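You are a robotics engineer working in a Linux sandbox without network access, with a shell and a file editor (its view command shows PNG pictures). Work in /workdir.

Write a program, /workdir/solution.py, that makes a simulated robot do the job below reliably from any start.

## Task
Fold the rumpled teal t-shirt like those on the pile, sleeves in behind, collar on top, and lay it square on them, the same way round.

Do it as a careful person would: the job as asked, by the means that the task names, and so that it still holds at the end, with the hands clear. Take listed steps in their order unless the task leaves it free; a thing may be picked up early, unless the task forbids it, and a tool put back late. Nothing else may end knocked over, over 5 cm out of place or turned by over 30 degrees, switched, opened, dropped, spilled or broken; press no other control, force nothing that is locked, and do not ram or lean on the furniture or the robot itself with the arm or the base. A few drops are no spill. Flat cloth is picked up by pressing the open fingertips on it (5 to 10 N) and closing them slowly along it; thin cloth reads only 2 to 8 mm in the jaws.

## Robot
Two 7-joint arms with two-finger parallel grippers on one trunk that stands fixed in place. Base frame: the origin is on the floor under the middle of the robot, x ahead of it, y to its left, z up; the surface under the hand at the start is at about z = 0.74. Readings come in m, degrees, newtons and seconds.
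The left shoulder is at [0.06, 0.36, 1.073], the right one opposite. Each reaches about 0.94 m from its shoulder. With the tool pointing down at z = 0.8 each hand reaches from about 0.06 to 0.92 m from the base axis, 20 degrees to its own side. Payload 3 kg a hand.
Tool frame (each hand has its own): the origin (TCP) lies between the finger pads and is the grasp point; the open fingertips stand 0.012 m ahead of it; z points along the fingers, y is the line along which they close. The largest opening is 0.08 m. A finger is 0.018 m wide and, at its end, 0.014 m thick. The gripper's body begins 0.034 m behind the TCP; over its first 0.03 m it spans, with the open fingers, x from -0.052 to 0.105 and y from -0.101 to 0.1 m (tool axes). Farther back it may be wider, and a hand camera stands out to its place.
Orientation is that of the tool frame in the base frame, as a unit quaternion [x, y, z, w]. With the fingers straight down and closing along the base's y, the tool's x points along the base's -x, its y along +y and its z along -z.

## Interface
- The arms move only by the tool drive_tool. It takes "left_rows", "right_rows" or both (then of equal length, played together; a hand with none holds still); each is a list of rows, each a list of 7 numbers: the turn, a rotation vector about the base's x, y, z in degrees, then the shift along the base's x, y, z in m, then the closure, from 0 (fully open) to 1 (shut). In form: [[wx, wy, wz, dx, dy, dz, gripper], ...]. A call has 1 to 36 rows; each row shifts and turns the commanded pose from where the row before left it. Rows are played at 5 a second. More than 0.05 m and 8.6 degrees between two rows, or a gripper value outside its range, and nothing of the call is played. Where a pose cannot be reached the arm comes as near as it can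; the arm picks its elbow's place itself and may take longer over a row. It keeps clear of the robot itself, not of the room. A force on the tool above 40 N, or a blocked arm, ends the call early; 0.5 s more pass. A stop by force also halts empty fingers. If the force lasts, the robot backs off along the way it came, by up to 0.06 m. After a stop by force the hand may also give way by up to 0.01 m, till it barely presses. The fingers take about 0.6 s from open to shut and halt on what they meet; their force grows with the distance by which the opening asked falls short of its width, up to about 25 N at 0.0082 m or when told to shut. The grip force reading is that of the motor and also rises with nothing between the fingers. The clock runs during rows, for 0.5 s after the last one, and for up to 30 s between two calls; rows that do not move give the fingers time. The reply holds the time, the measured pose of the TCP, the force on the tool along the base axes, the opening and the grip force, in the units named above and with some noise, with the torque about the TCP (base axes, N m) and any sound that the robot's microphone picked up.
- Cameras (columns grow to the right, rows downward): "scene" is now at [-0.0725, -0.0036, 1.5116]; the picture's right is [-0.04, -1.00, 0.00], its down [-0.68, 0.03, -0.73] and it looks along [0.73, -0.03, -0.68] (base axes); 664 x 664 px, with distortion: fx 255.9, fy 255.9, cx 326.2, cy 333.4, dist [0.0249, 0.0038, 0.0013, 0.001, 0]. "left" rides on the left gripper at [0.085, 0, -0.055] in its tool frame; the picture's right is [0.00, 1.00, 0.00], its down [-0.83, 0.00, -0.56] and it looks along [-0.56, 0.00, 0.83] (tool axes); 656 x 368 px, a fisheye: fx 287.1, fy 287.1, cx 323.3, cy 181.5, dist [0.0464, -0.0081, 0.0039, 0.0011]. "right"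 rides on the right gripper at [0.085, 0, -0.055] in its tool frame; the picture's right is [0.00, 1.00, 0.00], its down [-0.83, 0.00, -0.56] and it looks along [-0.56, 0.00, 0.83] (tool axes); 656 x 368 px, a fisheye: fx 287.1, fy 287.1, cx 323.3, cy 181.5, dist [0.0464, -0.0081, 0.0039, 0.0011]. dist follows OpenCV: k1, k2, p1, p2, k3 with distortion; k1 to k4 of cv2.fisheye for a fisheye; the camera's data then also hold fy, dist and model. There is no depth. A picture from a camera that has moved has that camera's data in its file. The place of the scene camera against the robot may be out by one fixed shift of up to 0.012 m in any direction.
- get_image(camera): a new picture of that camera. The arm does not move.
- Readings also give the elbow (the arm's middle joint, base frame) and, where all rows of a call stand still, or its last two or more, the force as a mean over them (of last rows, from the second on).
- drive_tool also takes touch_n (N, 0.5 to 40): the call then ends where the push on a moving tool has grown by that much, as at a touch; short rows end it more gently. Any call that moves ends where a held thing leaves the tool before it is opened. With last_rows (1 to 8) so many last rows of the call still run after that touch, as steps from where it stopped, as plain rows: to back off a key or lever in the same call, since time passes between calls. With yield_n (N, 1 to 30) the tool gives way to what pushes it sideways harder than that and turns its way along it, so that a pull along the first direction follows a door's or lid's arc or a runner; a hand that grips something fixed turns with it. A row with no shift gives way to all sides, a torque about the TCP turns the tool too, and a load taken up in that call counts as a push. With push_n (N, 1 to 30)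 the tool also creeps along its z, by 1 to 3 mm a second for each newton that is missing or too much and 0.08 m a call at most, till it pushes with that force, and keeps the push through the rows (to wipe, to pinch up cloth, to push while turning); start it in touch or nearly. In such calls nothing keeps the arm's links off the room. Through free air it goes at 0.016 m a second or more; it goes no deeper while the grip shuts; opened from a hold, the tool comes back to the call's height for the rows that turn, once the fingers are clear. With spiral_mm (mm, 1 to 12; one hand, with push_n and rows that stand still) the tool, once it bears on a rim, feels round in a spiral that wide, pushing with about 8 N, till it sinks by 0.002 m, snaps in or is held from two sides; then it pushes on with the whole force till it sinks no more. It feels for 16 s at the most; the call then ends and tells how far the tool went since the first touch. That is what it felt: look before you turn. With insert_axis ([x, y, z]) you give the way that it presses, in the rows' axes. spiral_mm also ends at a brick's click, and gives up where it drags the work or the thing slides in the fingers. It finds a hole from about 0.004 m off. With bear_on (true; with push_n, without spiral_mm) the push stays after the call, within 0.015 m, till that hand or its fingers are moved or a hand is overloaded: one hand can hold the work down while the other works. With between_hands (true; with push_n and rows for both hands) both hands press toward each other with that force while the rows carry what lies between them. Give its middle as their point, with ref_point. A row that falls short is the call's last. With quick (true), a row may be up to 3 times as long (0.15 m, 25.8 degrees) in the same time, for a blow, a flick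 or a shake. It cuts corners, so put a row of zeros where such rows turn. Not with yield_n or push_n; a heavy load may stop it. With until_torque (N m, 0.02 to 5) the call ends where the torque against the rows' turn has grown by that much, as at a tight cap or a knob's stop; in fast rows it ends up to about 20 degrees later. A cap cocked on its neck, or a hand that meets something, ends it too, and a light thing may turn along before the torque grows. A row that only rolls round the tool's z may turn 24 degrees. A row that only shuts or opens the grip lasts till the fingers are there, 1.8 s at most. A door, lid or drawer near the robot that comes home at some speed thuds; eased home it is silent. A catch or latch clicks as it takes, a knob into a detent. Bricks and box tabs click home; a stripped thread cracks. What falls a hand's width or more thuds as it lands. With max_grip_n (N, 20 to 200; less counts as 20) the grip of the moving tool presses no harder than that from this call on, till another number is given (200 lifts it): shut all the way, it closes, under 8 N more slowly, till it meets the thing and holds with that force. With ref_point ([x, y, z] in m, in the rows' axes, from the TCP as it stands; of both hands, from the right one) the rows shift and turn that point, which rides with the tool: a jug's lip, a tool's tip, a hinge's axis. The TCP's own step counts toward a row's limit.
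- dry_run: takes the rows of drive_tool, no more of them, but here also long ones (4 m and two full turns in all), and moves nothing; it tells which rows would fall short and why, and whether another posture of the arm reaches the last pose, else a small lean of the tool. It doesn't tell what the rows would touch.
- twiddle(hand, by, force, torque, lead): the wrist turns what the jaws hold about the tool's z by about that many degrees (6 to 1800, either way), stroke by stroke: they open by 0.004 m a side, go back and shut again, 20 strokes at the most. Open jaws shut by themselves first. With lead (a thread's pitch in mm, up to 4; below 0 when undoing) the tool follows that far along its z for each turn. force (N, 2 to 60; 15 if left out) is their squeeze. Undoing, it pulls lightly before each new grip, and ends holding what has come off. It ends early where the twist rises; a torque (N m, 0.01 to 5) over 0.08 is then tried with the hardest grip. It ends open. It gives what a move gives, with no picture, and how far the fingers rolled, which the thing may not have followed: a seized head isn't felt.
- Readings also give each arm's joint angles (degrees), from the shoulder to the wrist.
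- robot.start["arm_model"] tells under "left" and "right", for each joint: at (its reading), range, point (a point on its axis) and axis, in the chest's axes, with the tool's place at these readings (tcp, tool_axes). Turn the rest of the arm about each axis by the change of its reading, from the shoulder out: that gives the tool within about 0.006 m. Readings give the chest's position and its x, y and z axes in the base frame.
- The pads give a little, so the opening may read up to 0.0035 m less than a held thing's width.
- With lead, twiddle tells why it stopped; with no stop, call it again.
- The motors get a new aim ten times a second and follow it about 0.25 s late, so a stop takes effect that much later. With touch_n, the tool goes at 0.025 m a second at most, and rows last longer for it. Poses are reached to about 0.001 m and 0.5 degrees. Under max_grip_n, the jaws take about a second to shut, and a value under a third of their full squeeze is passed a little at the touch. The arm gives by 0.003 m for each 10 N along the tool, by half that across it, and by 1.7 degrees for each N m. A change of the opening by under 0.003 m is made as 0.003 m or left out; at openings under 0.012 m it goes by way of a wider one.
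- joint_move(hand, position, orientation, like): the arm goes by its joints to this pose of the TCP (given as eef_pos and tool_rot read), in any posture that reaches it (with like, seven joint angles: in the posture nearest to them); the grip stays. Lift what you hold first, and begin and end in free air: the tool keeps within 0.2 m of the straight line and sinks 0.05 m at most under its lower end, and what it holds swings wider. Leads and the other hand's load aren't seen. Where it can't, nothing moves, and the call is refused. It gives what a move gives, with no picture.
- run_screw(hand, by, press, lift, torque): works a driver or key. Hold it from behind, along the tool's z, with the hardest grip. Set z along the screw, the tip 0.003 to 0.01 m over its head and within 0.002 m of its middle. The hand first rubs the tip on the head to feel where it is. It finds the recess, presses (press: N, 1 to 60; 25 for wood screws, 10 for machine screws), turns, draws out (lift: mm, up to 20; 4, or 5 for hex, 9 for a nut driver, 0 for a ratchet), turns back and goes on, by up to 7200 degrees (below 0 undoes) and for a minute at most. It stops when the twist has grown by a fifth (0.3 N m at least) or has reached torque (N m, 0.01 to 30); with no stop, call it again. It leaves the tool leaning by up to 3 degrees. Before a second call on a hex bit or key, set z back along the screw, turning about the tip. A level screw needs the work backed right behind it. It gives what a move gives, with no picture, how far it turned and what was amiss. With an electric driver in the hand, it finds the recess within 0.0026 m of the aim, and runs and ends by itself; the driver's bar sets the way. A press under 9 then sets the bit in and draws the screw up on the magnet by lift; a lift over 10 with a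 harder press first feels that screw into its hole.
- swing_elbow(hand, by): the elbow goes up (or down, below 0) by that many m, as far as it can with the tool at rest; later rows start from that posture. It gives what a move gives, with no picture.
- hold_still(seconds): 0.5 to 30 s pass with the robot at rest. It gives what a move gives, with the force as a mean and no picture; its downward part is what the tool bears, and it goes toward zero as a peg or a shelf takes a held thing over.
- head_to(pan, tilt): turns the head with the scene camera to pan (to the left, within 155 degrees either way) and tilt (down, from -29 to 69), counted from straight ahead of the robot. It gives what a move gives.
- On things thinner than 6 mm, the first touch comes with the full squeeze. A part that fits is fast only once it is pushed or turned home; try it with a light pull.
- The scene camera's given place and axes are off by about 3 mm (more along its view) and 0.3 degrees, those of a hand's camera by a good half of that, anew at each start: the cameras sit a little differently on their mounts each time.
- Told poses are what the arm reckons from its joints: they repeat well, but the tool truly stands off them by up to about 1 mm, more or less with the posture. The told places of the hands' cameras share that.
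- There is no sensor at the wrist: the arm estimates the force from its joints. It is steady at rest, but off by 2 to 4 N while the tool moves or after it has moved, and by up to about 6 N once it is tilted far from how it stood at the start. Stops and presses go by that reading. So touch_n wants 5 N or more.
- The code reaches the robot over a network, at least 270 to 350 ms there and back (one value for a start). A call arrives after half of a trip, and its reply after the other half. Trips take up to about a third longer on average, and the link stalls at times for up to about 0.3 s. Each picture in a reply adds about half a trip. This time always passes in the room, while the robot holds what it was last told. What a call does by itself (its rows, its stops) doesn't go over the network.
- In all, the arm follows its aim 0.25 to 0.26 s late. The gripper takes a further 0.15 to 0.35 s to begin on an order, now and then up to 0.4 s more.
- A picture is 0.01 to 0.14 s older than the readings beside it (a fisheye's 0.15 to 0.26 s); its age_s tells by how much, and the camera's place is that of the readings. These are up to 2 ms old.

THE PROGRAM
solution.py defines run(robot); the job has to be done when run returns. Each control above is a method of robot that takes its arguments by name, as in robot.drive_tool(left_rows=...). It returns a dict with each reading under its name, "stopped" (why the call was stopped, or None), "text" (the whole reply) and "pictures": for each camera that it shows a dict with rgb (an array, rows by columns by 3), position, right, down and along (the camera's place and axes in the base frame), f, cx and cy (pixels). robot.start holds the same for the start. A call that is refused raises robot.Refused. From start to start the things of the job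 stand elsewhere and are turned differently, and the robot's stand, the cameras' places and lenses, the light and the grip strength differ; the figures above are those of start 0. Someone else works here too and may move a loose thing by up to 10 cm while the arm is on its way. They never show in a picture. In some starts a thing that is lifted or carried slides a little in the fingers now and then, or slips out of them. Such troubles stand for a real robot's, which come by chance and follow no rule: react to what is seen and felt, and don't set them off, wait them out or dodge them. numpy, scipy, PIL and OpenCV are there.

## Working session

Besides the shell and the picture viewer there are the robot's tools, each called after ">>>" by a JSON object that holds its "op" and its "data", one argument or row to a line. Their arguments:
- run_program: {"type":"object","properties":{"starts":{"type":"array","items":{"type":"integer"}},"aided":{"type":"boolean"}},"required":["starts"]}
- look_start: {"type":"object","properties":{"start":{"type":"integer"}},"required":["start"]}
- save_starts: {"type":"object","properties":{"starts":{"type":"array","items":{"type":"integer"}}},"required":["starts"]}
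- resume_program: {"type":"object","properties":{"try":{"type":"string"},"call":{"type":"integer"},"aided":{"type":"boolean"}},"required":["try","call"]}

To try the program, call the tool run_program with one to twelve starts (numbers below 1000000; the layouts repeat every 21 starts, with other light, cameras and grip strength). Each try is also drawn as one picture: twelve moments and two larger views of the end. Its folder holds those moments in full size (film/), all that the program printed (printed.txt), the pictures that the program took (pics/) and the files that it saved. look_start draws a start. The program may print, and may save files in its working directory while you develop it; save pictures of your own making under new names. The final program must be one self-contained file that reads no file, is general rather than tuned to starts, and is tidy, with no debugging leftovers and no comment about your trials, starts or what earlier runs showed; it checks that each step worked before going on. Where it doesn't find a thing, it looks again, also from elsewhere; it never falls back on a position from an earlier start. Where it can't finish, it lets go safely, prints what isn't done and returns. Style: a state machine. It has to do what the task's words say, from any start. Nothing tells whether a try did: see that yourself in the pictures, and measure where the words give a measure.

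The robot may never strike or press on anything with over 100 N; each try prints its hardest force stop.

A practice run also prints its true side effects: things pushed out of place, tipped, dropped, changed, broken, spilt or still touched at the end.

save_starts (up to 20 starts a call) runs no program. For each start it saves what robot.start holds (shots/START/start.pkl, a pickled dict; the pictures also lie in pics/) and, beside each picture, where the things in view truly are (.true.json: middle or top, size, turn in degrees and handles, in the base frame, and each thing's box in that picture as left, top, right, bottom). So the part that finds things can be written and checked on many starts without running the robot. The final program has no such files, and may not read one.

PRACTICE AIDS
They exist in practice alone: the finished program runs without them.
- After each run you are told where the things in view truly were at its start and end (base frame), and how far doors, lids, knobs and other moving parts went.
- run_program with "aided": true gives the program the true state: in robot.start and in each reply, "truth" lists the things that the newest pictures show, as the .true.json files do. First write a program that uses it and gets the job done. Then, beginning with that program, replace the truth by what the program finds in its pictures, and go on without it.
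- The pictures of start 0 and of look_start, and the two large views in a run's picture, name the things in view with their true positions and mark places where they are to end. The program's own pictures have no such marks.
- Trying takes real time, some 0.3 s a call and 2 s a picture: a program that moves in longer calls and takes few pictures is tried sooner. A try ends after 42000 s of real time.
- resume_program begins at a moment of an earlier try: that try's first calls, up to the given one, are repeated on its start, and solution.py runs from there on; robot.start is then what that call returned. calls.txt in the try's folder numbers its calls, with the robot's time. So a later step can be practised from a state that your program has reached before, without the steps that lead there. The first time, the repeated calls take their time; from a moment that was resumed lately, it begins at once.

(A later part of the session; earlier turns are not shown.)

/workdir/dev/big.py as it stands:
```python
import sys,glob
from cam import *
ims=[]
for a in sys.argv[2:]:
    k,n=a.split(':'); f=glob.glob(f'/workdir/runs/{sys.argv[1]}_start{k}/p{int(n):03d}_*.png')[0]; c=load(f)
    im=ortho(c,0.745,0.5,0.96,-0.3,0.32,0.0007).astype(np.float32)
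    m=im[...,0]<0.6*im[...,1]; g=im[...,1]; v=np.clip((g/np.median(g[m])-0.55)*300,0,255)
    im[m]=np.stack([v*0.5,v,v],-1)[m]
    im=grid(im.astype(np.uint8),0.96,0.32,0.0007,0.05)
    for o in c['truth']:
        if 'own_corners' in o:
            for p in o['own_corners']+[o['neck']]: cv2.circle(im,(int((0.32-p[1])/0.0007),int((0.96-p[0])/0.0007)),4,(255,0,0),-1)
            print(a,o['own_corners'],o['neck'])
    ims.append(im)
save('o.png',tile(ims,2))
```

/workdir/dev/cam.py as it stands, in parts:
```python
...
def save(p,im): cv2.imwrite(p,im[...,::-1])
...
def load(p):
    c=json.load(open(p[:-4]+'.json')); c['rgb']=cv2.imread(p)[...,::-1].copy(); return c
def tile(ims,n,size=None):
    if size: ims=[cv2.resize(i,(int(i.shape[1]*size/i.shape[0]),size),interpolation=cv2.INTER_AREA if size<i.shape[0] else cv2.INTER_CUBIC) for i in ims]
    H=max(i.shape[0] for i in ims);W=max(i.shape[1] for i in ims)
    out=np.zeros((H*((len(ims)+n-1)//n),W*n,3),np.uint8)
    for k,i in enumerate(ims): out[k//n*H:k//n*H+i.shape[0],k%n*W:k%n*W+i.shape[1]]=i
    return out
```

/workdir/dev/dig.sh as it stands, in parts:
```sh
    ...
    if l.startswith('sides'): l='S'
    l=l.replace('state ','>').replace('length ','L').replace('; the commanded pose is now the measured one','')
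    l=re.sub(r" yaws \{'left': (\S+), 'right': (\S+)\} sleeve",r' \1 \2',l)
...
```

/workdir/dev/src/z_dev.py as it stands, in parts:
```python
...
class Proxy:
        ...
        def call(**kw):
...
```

View /workdir/dev/o.png

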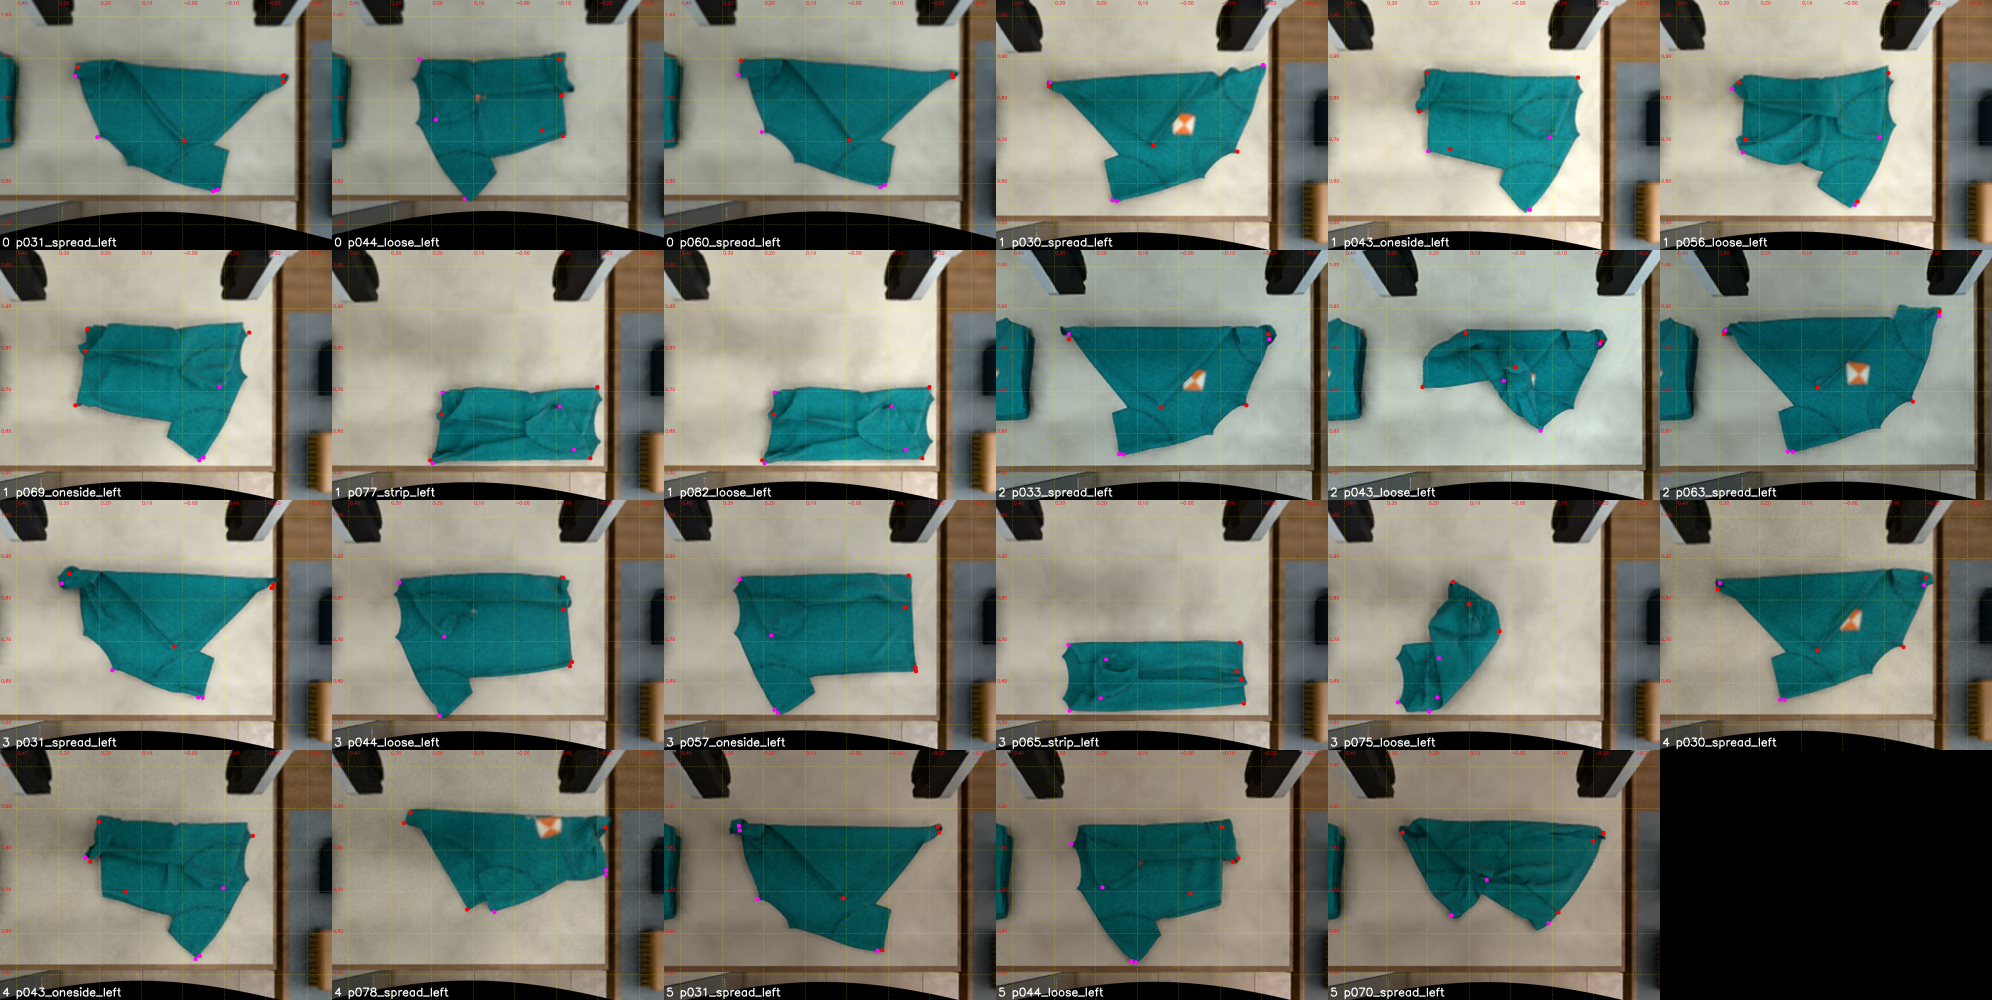

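```bash
cd /workdir/dev; python3 seq.py 014 6,7,8,9,10,11 'spread|oneside|strip|packet|p0[2-9]._loose' 7 220
```

```text
24
```

View /workdir/dev/o.png

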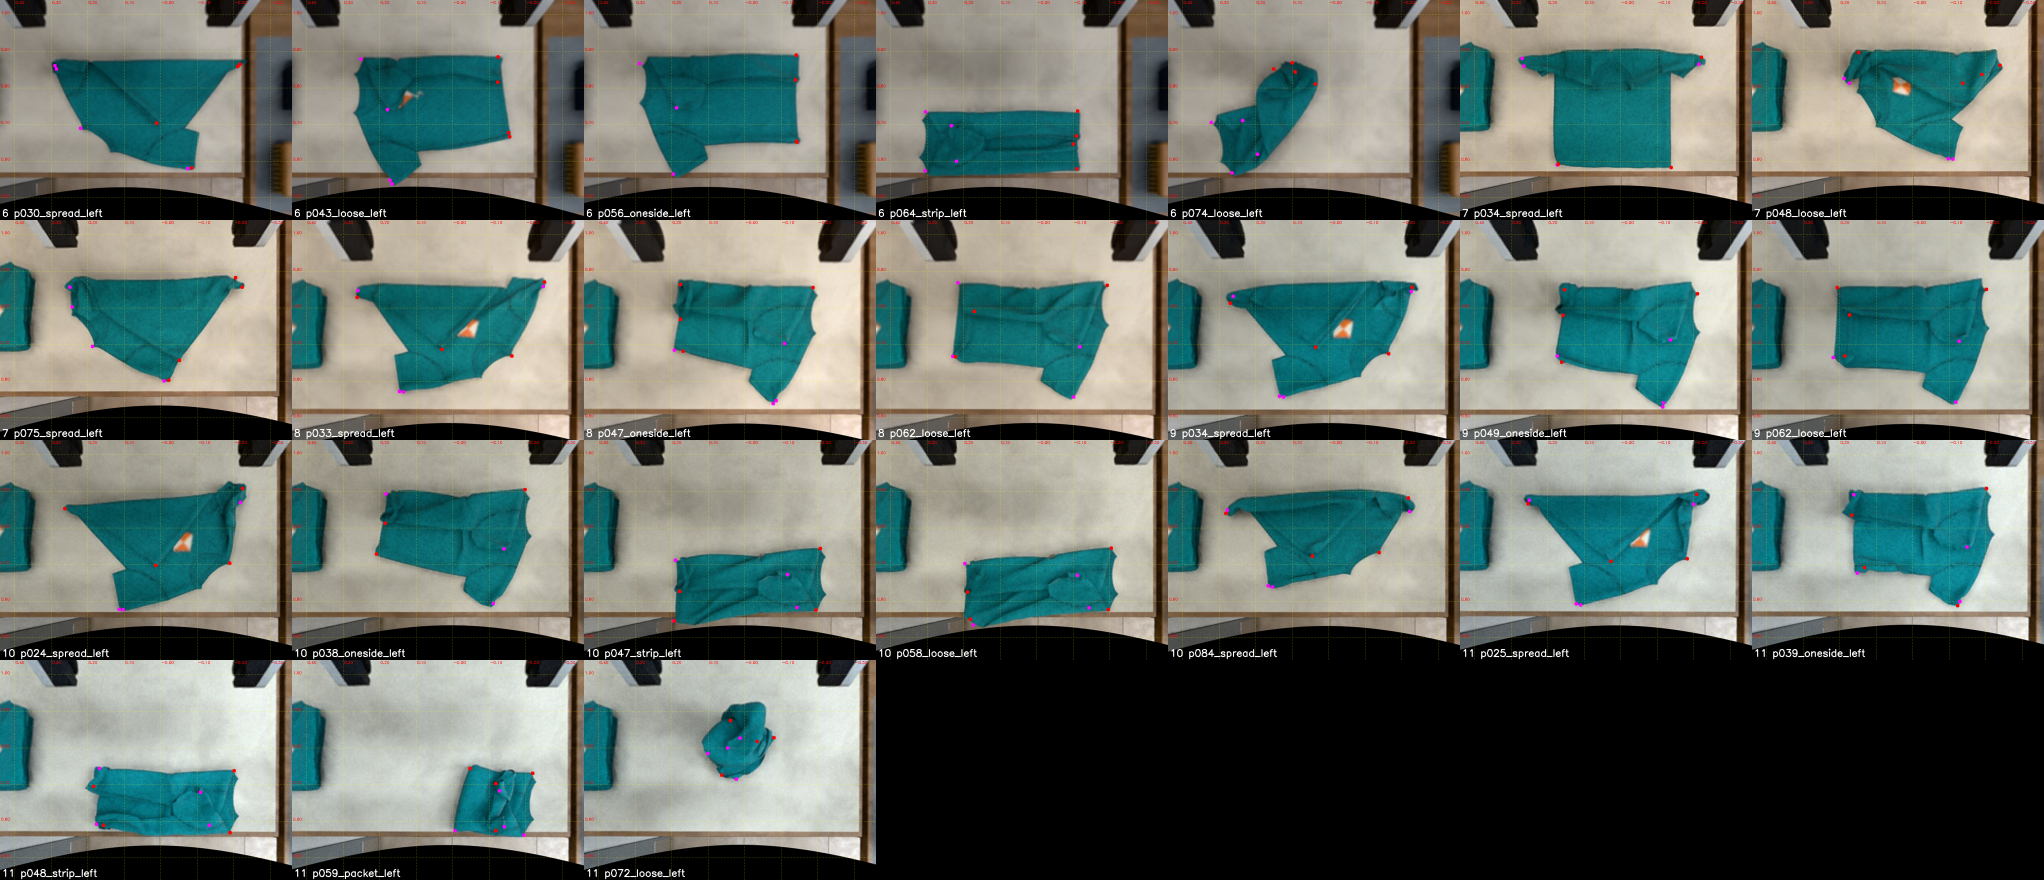

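```bash
cd /workdir/dev; cat > sc.py <<'E'
import sys,glob,re
from cam import *
# sc.py run cols x0 x1 y0 y1 scale lane:call...
run=sys.argv[1]; cols=int(sys.argv[2]); x0,x1,y0,y1=map(int,sys.argv[3:7]); sc=float(sys.argv[7]); ims=[]
for a in sys.argv[8:]:
    k,n=a.split(':'); f=glob.glob(f'/workdir/runs/{run}_start{k}/p{int(n):03d}_*.png')[0]; c=load(f)
    im=np.ascontiguousarray(cv2.resize(c['rgb'][y0:y1,x0:x1],None,fx=sc,fy=sc,interpolation=cv2.INTER_CUBIC)).astype(np.float32)
    m=im[...,0]<0.6*im[...,1]; im[m]*=1.6; im=np.clip(im,0,255).astype(np.uint8)
    cv2.putText(im,a,(5,20),0,0.7,(255,0,0),2); ims.append(im)
save('o.png',tile(ims,cols))
E
for k in 0 3 4 5 6 8 9 11; do ls ../runs/014_start$k | grep 'hang.*png' | cut -c2-4 | tr '\n' ' '; echo $k; done; python3 sc.py 014 4 190 420 220 420 2.1 0:39 0:41 3:39 3:41 5:39 5:41 3:52 3:54 4:38 4:40 9:44 9:46
```

```text
039 041 0
039 041 052 054 3
038 040 4
039 041 5
038 040 051 053 6
042 044 057 059 8
044 046 057 059 9
034 036 11
```

View /workdir/dev/o.png

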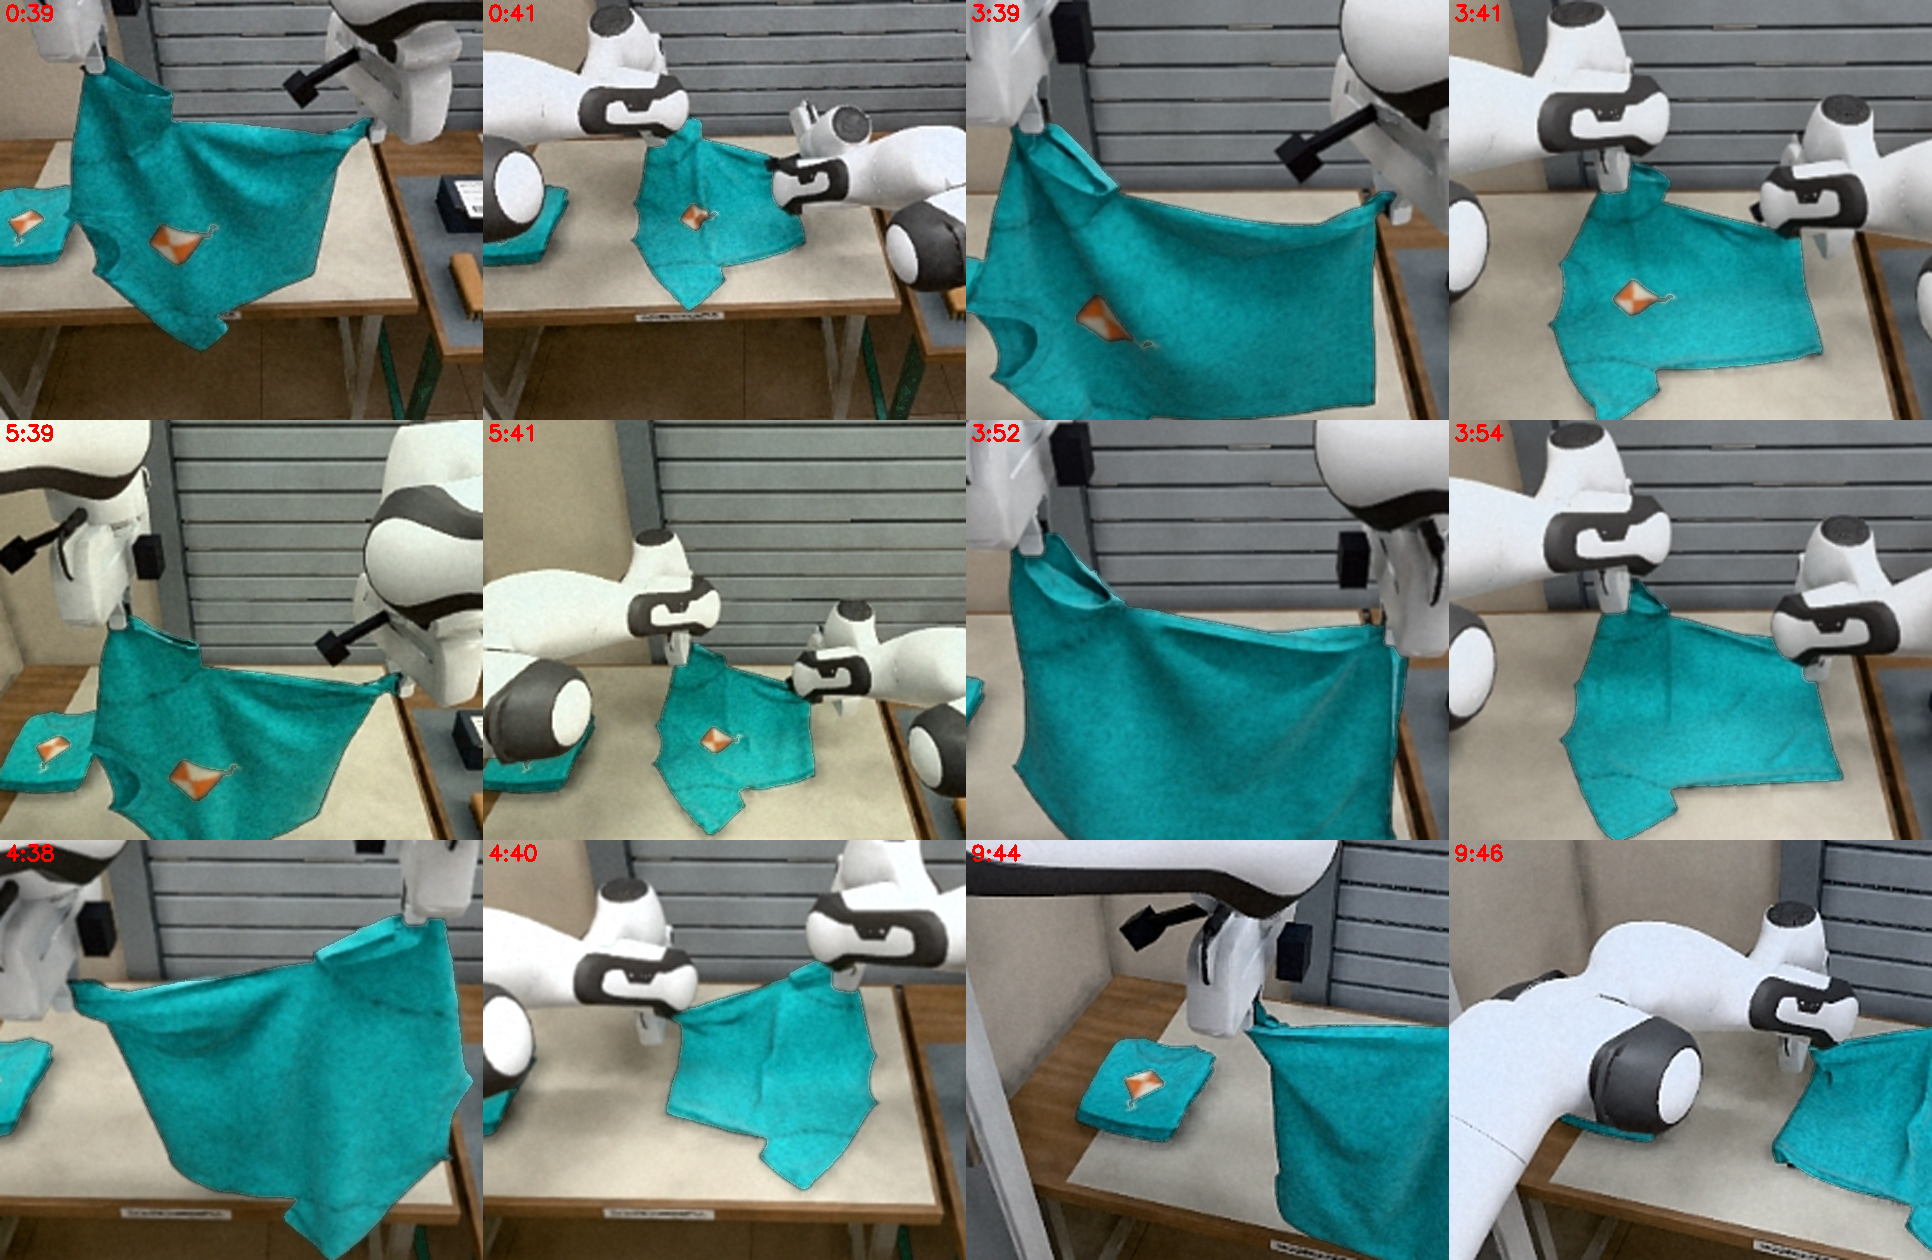

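```bash
cd /workdir/runs; f(){ sed -n "/$2/,/state recover/p" 014_start$1/log.txt | sed 's/; the commanded pose is now the measured one//' | cut -c1-190 | head -${3:-14}; echo; }; f 3 'state fold_in_half'; f 6 'state fold_in_half' | tail -6; f 10 'state fold_in_half' | tail -8; f 1 'state fold_in_half'; f 2 'state take_side' 9| tail -7; f 11 'state fold_in_half' 30; grep -n "force" 014_start10/log.txt | cut -c1-250
```

```text
state fold_in_half
left point [0.677,-0.134] travel 0.3671
right point [0.57,-0.139] travel 0.372
try {'left': -85, 'right': 40} (0.6742 0.4342)
   c67 t=170.2 r=4204 l[0.685,-0.123,0.786] F[11,24,12] w35.1 r[0.566,-0.148,0.77] F[-11,-22,-12] w35.4 q3 23 16 ey 0.22   
   c68 t=171.6 r=4231 l[0.686,-0.124,0.783] F[1,0,-2] w35.1 r[0.566,-0.148,0.766] F[0,1,-2] w35.4 q3 28 16 ey 0.23  TOUCH 
   c69 t=173.3 r=4268 l[0.685,-0.124,0.783] F[1,1,0] w35.1 r[0.566,-0.148,0.757] F[-3,1,0] w35.4 q3 27 16 ey 0.23  TOUCH 
   c70 t=175.5 r=4318 l[0.684,-0.123,0.781] F[0,2,0] w0.0 r[0.567,-0.148,0.757] F[0,3,3] w3.0 q3 27 15 ey 0.23   
interrupted the fingers missed the cloth
state recover

   c67 t=164.6 r=4063 l[0.719,-0.089,0.781] F[0,2,1] w35.3 r[0.589,-0.101,0.768] F[0,2,1] w35.0 q3 45 12 ey 0.27  TOUCH 
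   c68 t=166.4 r=4093 l[0.719,-0.09,0.781] F[0,0,1] w35.3 r[0.589,-0.103,0.755] F[0,0,2] w35.0 q3 45 12 ey 0.27  TOUCH 
   c69 t=168.4 r=4132 l[0.719,-0.09,0.78] F[0,0,2] w0.0 r[0.59,-0.102,0.755] F[0,2,6] w3.4 q3 45 12 ey 0.27   
interrupted the fingers missed the cloth
state recover

   c48 t=118.3 r=2836 l[0.68,0.009,1.1] F[1,2,0] w79.8 r[0.549,-0.34,0.999] F[0,0,0] w79.6 q3 -7 1 ey 0.23 joint  
   c50 t=122.3 r=2871 l[0.695,0.17,0.779] F[7,2,2] w35.0 r[0.556,0.174,0.774] F[-7,-5,1] w34.8 q3 13 1 ey 0.33   
   c51 t=123.9 r=2953 l[0.694,0.17,0.772] F[0,1,0] w35.0 r[0.555,0.176,0.771] F[-1,0,2] w34.8 q3 13 1 ey 0.33  TOUCH 
   c52 t=125.8 r=3063 l[0.694,0.17,0.772] F[0,0,0] w35.0 r[0.556,0.175,0.757] F[0,-3,3] w34.8 q3 13 1 ey 0.33  TOUCH 
   c53 t=127.8 r=3181 l[0.694,0.17,0.771] F[0,0,0] w0.0 r[0.555,0.175,0.757] F[-2,-1,5] w3.2 q3 13 1 ey 0.33   
interrupted the fingers missed the cloth
state recover

state fold_in_half
left point [0.68,0.155] travel 0.2622
right point [0.546,0.181] travel 0.3159
try {'left': -85, 'right': 40} (0.5568 0.5968)
   c79 t=203.2 r=4846 l[0.678,0.15,0.85] F[0,-1,0] w35.1 r[0.54,0.139,0.839] F[1,-1,0] w35.5 q3 57 11 ey 0.47  stopped in row 13 (left hand): the arm was blocked 
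interrupted stopped in row 13 (left hand): the arm was blocked
state recover

   c35 t=83.7 r=2076 l[0.848,0.262,0.779] F[-1,1,5] w34.6 r[0.562,0.129,0.779] F[-1,-3,0] w34.9 q3 -14 4 ey 0.29   
   c36 t=86.0 r=2111 l[0.848,0.263,0.754] F[2,-1,4] w34.6 r[0.562,0.129,0.778] F[-1,-3,0] w34.9 q3 -14 4 ey 0.29  TOUCH 
   c37 t=88.1 r=2141 l[0.848,0.263,0.754] F[2,-2,4] w34.6 r[0.562,0.129,0.757] F[0,-1,1] w34.7 q3 -14 4 ey 0.29  TOUCH 
   c38 t=90.1 r=2200 l[0.848,0.263,0.754] F[2,-1,7] w0.0 r[0.563,0.128,0.757] F[0,-4,4] w2.9 q3 -14 4 ey 0.29   
interrupted the fingers missed the cloth
state recover

state fold_in_half
left point [0.727,0.162] travel 0.2903
right point [0.601,0.152] travel 0.2596
try {'left': -85, 'right': 40} (0.6003 0.613)
   c49 t=113.0 r=2787 l[0.683,0.013,1.1] F[1,1,0] w79.7 r[0.551,-0.342,1.0] F[-3,-2,4] w80.1 q3 -8 0 ey 0.23 joint  
   c51 t=116.7 r=2822 l[0.729,0.166,0.778] F[4,6,1] w34.8 r[0.597,0.15,0.776] F[-8,-6,2] w35.0 q3 13 3 ey 0.33   
   c52 t=118.1 r=2898 l[0.729,0.166,0.772] F[0,0,-2] w34.8 r[0.597,0.151,0.775] F[-3,-2,1] w35.0 q3 12 3 ey 0.33  TOUCH 
   c53 t=119.5 r=2978 l[0.73,0.166,0.771] F[-1,0,-1] w34.8 r[0.597,0.15,0.771] F[-2,-2,2] w35.0 q3 12 3 ey 0.33  TOUCH 
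   c54 t=121.5 r=3105 l[0.73,0.166,0.77] F[-2,0,0] w4.6 r[0.597,0.15,0.769] F[-3,-1,2] w4.8 q3 12 3 ey 0.33   
   c55 t=125.1 r=3359 l[0.717,-0.127,0.793] F[7,4,4] w4.6 r[0.586,-0.109,0.787] F[-11,-1,1] w4.6 q3 11 10 ey 0.20   
halved
   c56 pic p056_halved_scene (0.23)
   c57 t=127.6 r=3532 l[0.717,-0.132,0.851] F[6,5,2] w29.6 r[0.587,-0.116,0.846] F[-9,-4,-3] w29.6 q3 11 18 ey 0.20   
state inspect
   c58 t=130.8 r=3601 l[0.682,0.012,1.1] F[2,0,1] w79.6 r[0.552,-0.34,1.0] F[-3,-2,0] w79.6 q3 -11 68 ey 0.23   
   c59 pic p059_packet_left (0.23)
state choose
stage packet area 0.03318 print False
packet centre [0.651,-0.12] -97.23 widths [0.178,0.174] length 0.2045 wavy 0.005181 skew 7.358 fill 0.9195
state lay_on_pile
   c60 t=133.8 r=3614 l[0.682,0.013,1.099] F[-1,0,1] w79.6 r[0.552,-0.34,1.0] F[-1,-2,1] w79.6 q3 -56 68 ey 0.17 joint  
ready True -7.231 -81.06
   c62 t=136.5 r=3641 l[0.662,-0.036,0.79] F[0,0,0] w49.6 r[0.552,-0.34,1.0] F[1,-2,1] w79.6 q3 -47 68 ey 0.10   
   c63 t=138.9 r=3781 l[0.662,-0.036,0.765] F[-1,-2,3] w49.6 r[0.552,-0.34,1.0] F[-2,-3,1] w79.6 q3 -45 68 ey 0.10  TOUCH 
   c64 t=141.8 r=3937 l[0.662,-0.036,0.763] F[-1,0,2] w4.9 r[0.552,-0.34,1.0] F[-2,-2,1] w79.6 q3 -45 68 ey 0.10   
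   c65 t=147.1 r=4125 l[0.637,-0.218,1.034] F[-2,-1,0] w4.8 r[0.552,-0.34,1.0] F[-1,-2,0] w79.6 q3 49 68 ey 0.21   
lifted
   c66 pic p066_lifted_scene (0.12)
   c67 t=151.7 r=4229 l[0.816,0.195,1.03] F[-1,2,0] w4.8 r[0.552,-0.34,1.0] F[0,-3,0] w79.6 q3 56 68 ey 0.42  stopped in row 17 (left hand): the arm was blocked (forearm on something outside
interrupted stopped in row 17 (left hand): the arm was blocked (forearm on something outside)

90:   c54 t=129.7 r=3283 l[0.693,0.179,0.8] F[2,3,2] w10.1 r[0.56,0.17,0.783] F[-3,-6,0] w3.0 q3 -13 -1 ey 0.26  stopped in row 2 (right hand): the force on the tool passed its limit at 57 N (the readings are from after the stop) (hand on the other a
91:   c55 t=131.9 r=3397 l[0.692,0.189,0.813] F[2,-1,1] w53.2 r[0.562,0.174,0.794] F[-2,-3,0] w3.0 q3 23 -2 ey 0.37  stopped in row 2 (right hand): the force on the tool passed its limit at 53 N (the readings are from after the stop); the commanded p
```

```bash
cd /workdir/dev; python3 big.py 014 3:65 11:59 >/dev/null; cp o.png /tmp/a.png; python3 sc.py 014 3 230 430 230 430 2.95 11:56 11:66; python3 -c "
from cam import *
a=cv2.imread('/tmp/a.png')[150:]; b=cv2.imread('o.png'); W=max(a.shape[1],b.shape[1])
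o=np.zeros((a.shape[0]+b.shape[0],W,3),np.uint8); o[:a.shape[0],:a.shape[1]]=a; o[a.shape[0]:,:b.shape[1]]=b; cv2.imwrite('o.png',o)"; ls ../runs/014_start11/film
```

```text
00_0s.png
01_16s.png
02_37s.png
03_55s.png
04_69s.png
05_76s.png
06_89s.png
07_102s.png
08_118s.png
09_125s.png
10_147s.png
11_160s.png
```

View /workdir/dev/o.png

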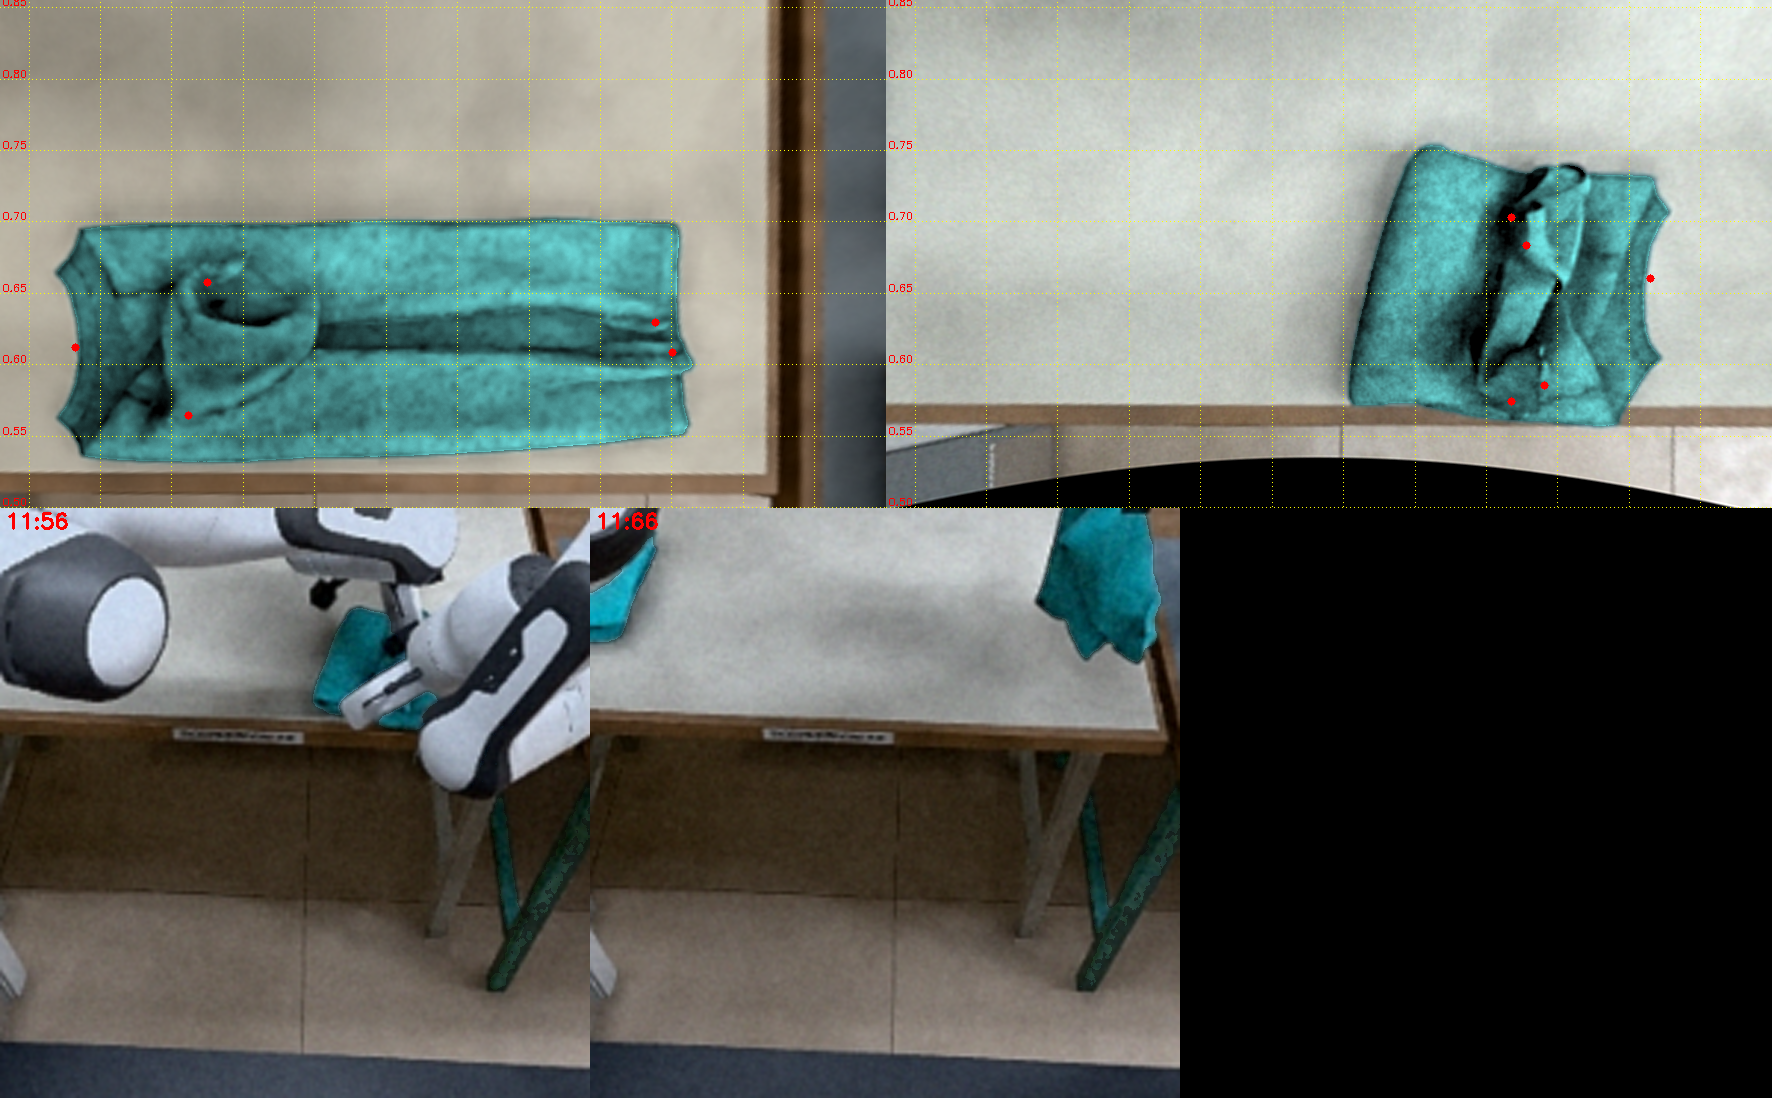

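View /workdir/runs/014_start11/film/10_147s.png

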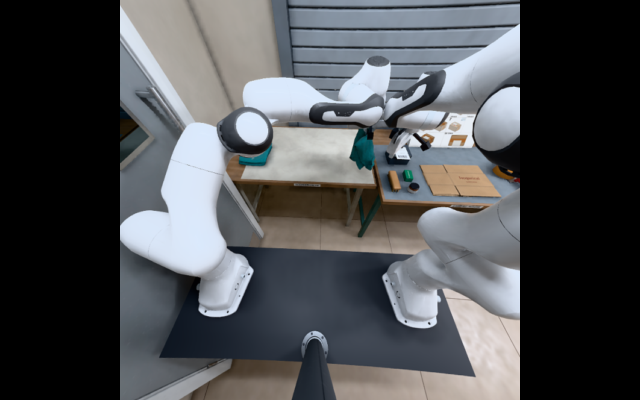

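```bash
cd /workdir/dev; python3 -c "
import json
for n in ('p059_packet_left','p066_lifted_scene'):
  t=json.load(open(f'/workdir/runs/014_start11/{n}.json'))
  print(t['hands'],t['truth'][0])"; python3 sc.py 014 3 330 450 150 300 4 11:66
```

```text
{'left': [0.682, 0.0125, 1.1001], 'right': [0.5523, -0.34, 1.0]} {'name': 'teal school t-shirt', 'centre': [0.652, -0.102, 0.757], 'corners': [[0.731, -0.219, 0.744], [0.744, -0.047, 0.767], [0.574, -0.006, 0.756], [0.562, -0.195, 0.743]], 'top_z': 0.807, 'own_corners': [[0.574, -0.118, 0.801], [0.703, -0.118, 0.796], [0.585, -0.141, 0.752], [0.683, -0.128, 0.753]], 'lies_open': 0.23, 'neck': [0.66, -0.215, 0.742]}
{'left': [0.6374, -0.2182, 1.0337], 'right': [0.5522, -0.3399, 1.0002]} {'name': 'teal school t-shirt', 'centre': [0.652, -0.219, 0.934], 'corners': [[0.728, -0.265, 0.895], [0.716, -0.177, 0.845], [0.591, -0.154, 0.988], [0.561, -0.265, 0.871]], 'top_z': 1.046, 'own_corners': [[0.565, -0.263, 0.851], [0.703, -0.233, 0.856], [0.622, -0.204, 0.878], [0.685, -0.229, 0.923]], 'lies_open': 0.12, 'neck': [0.676, -0.22, 0.82]}
```

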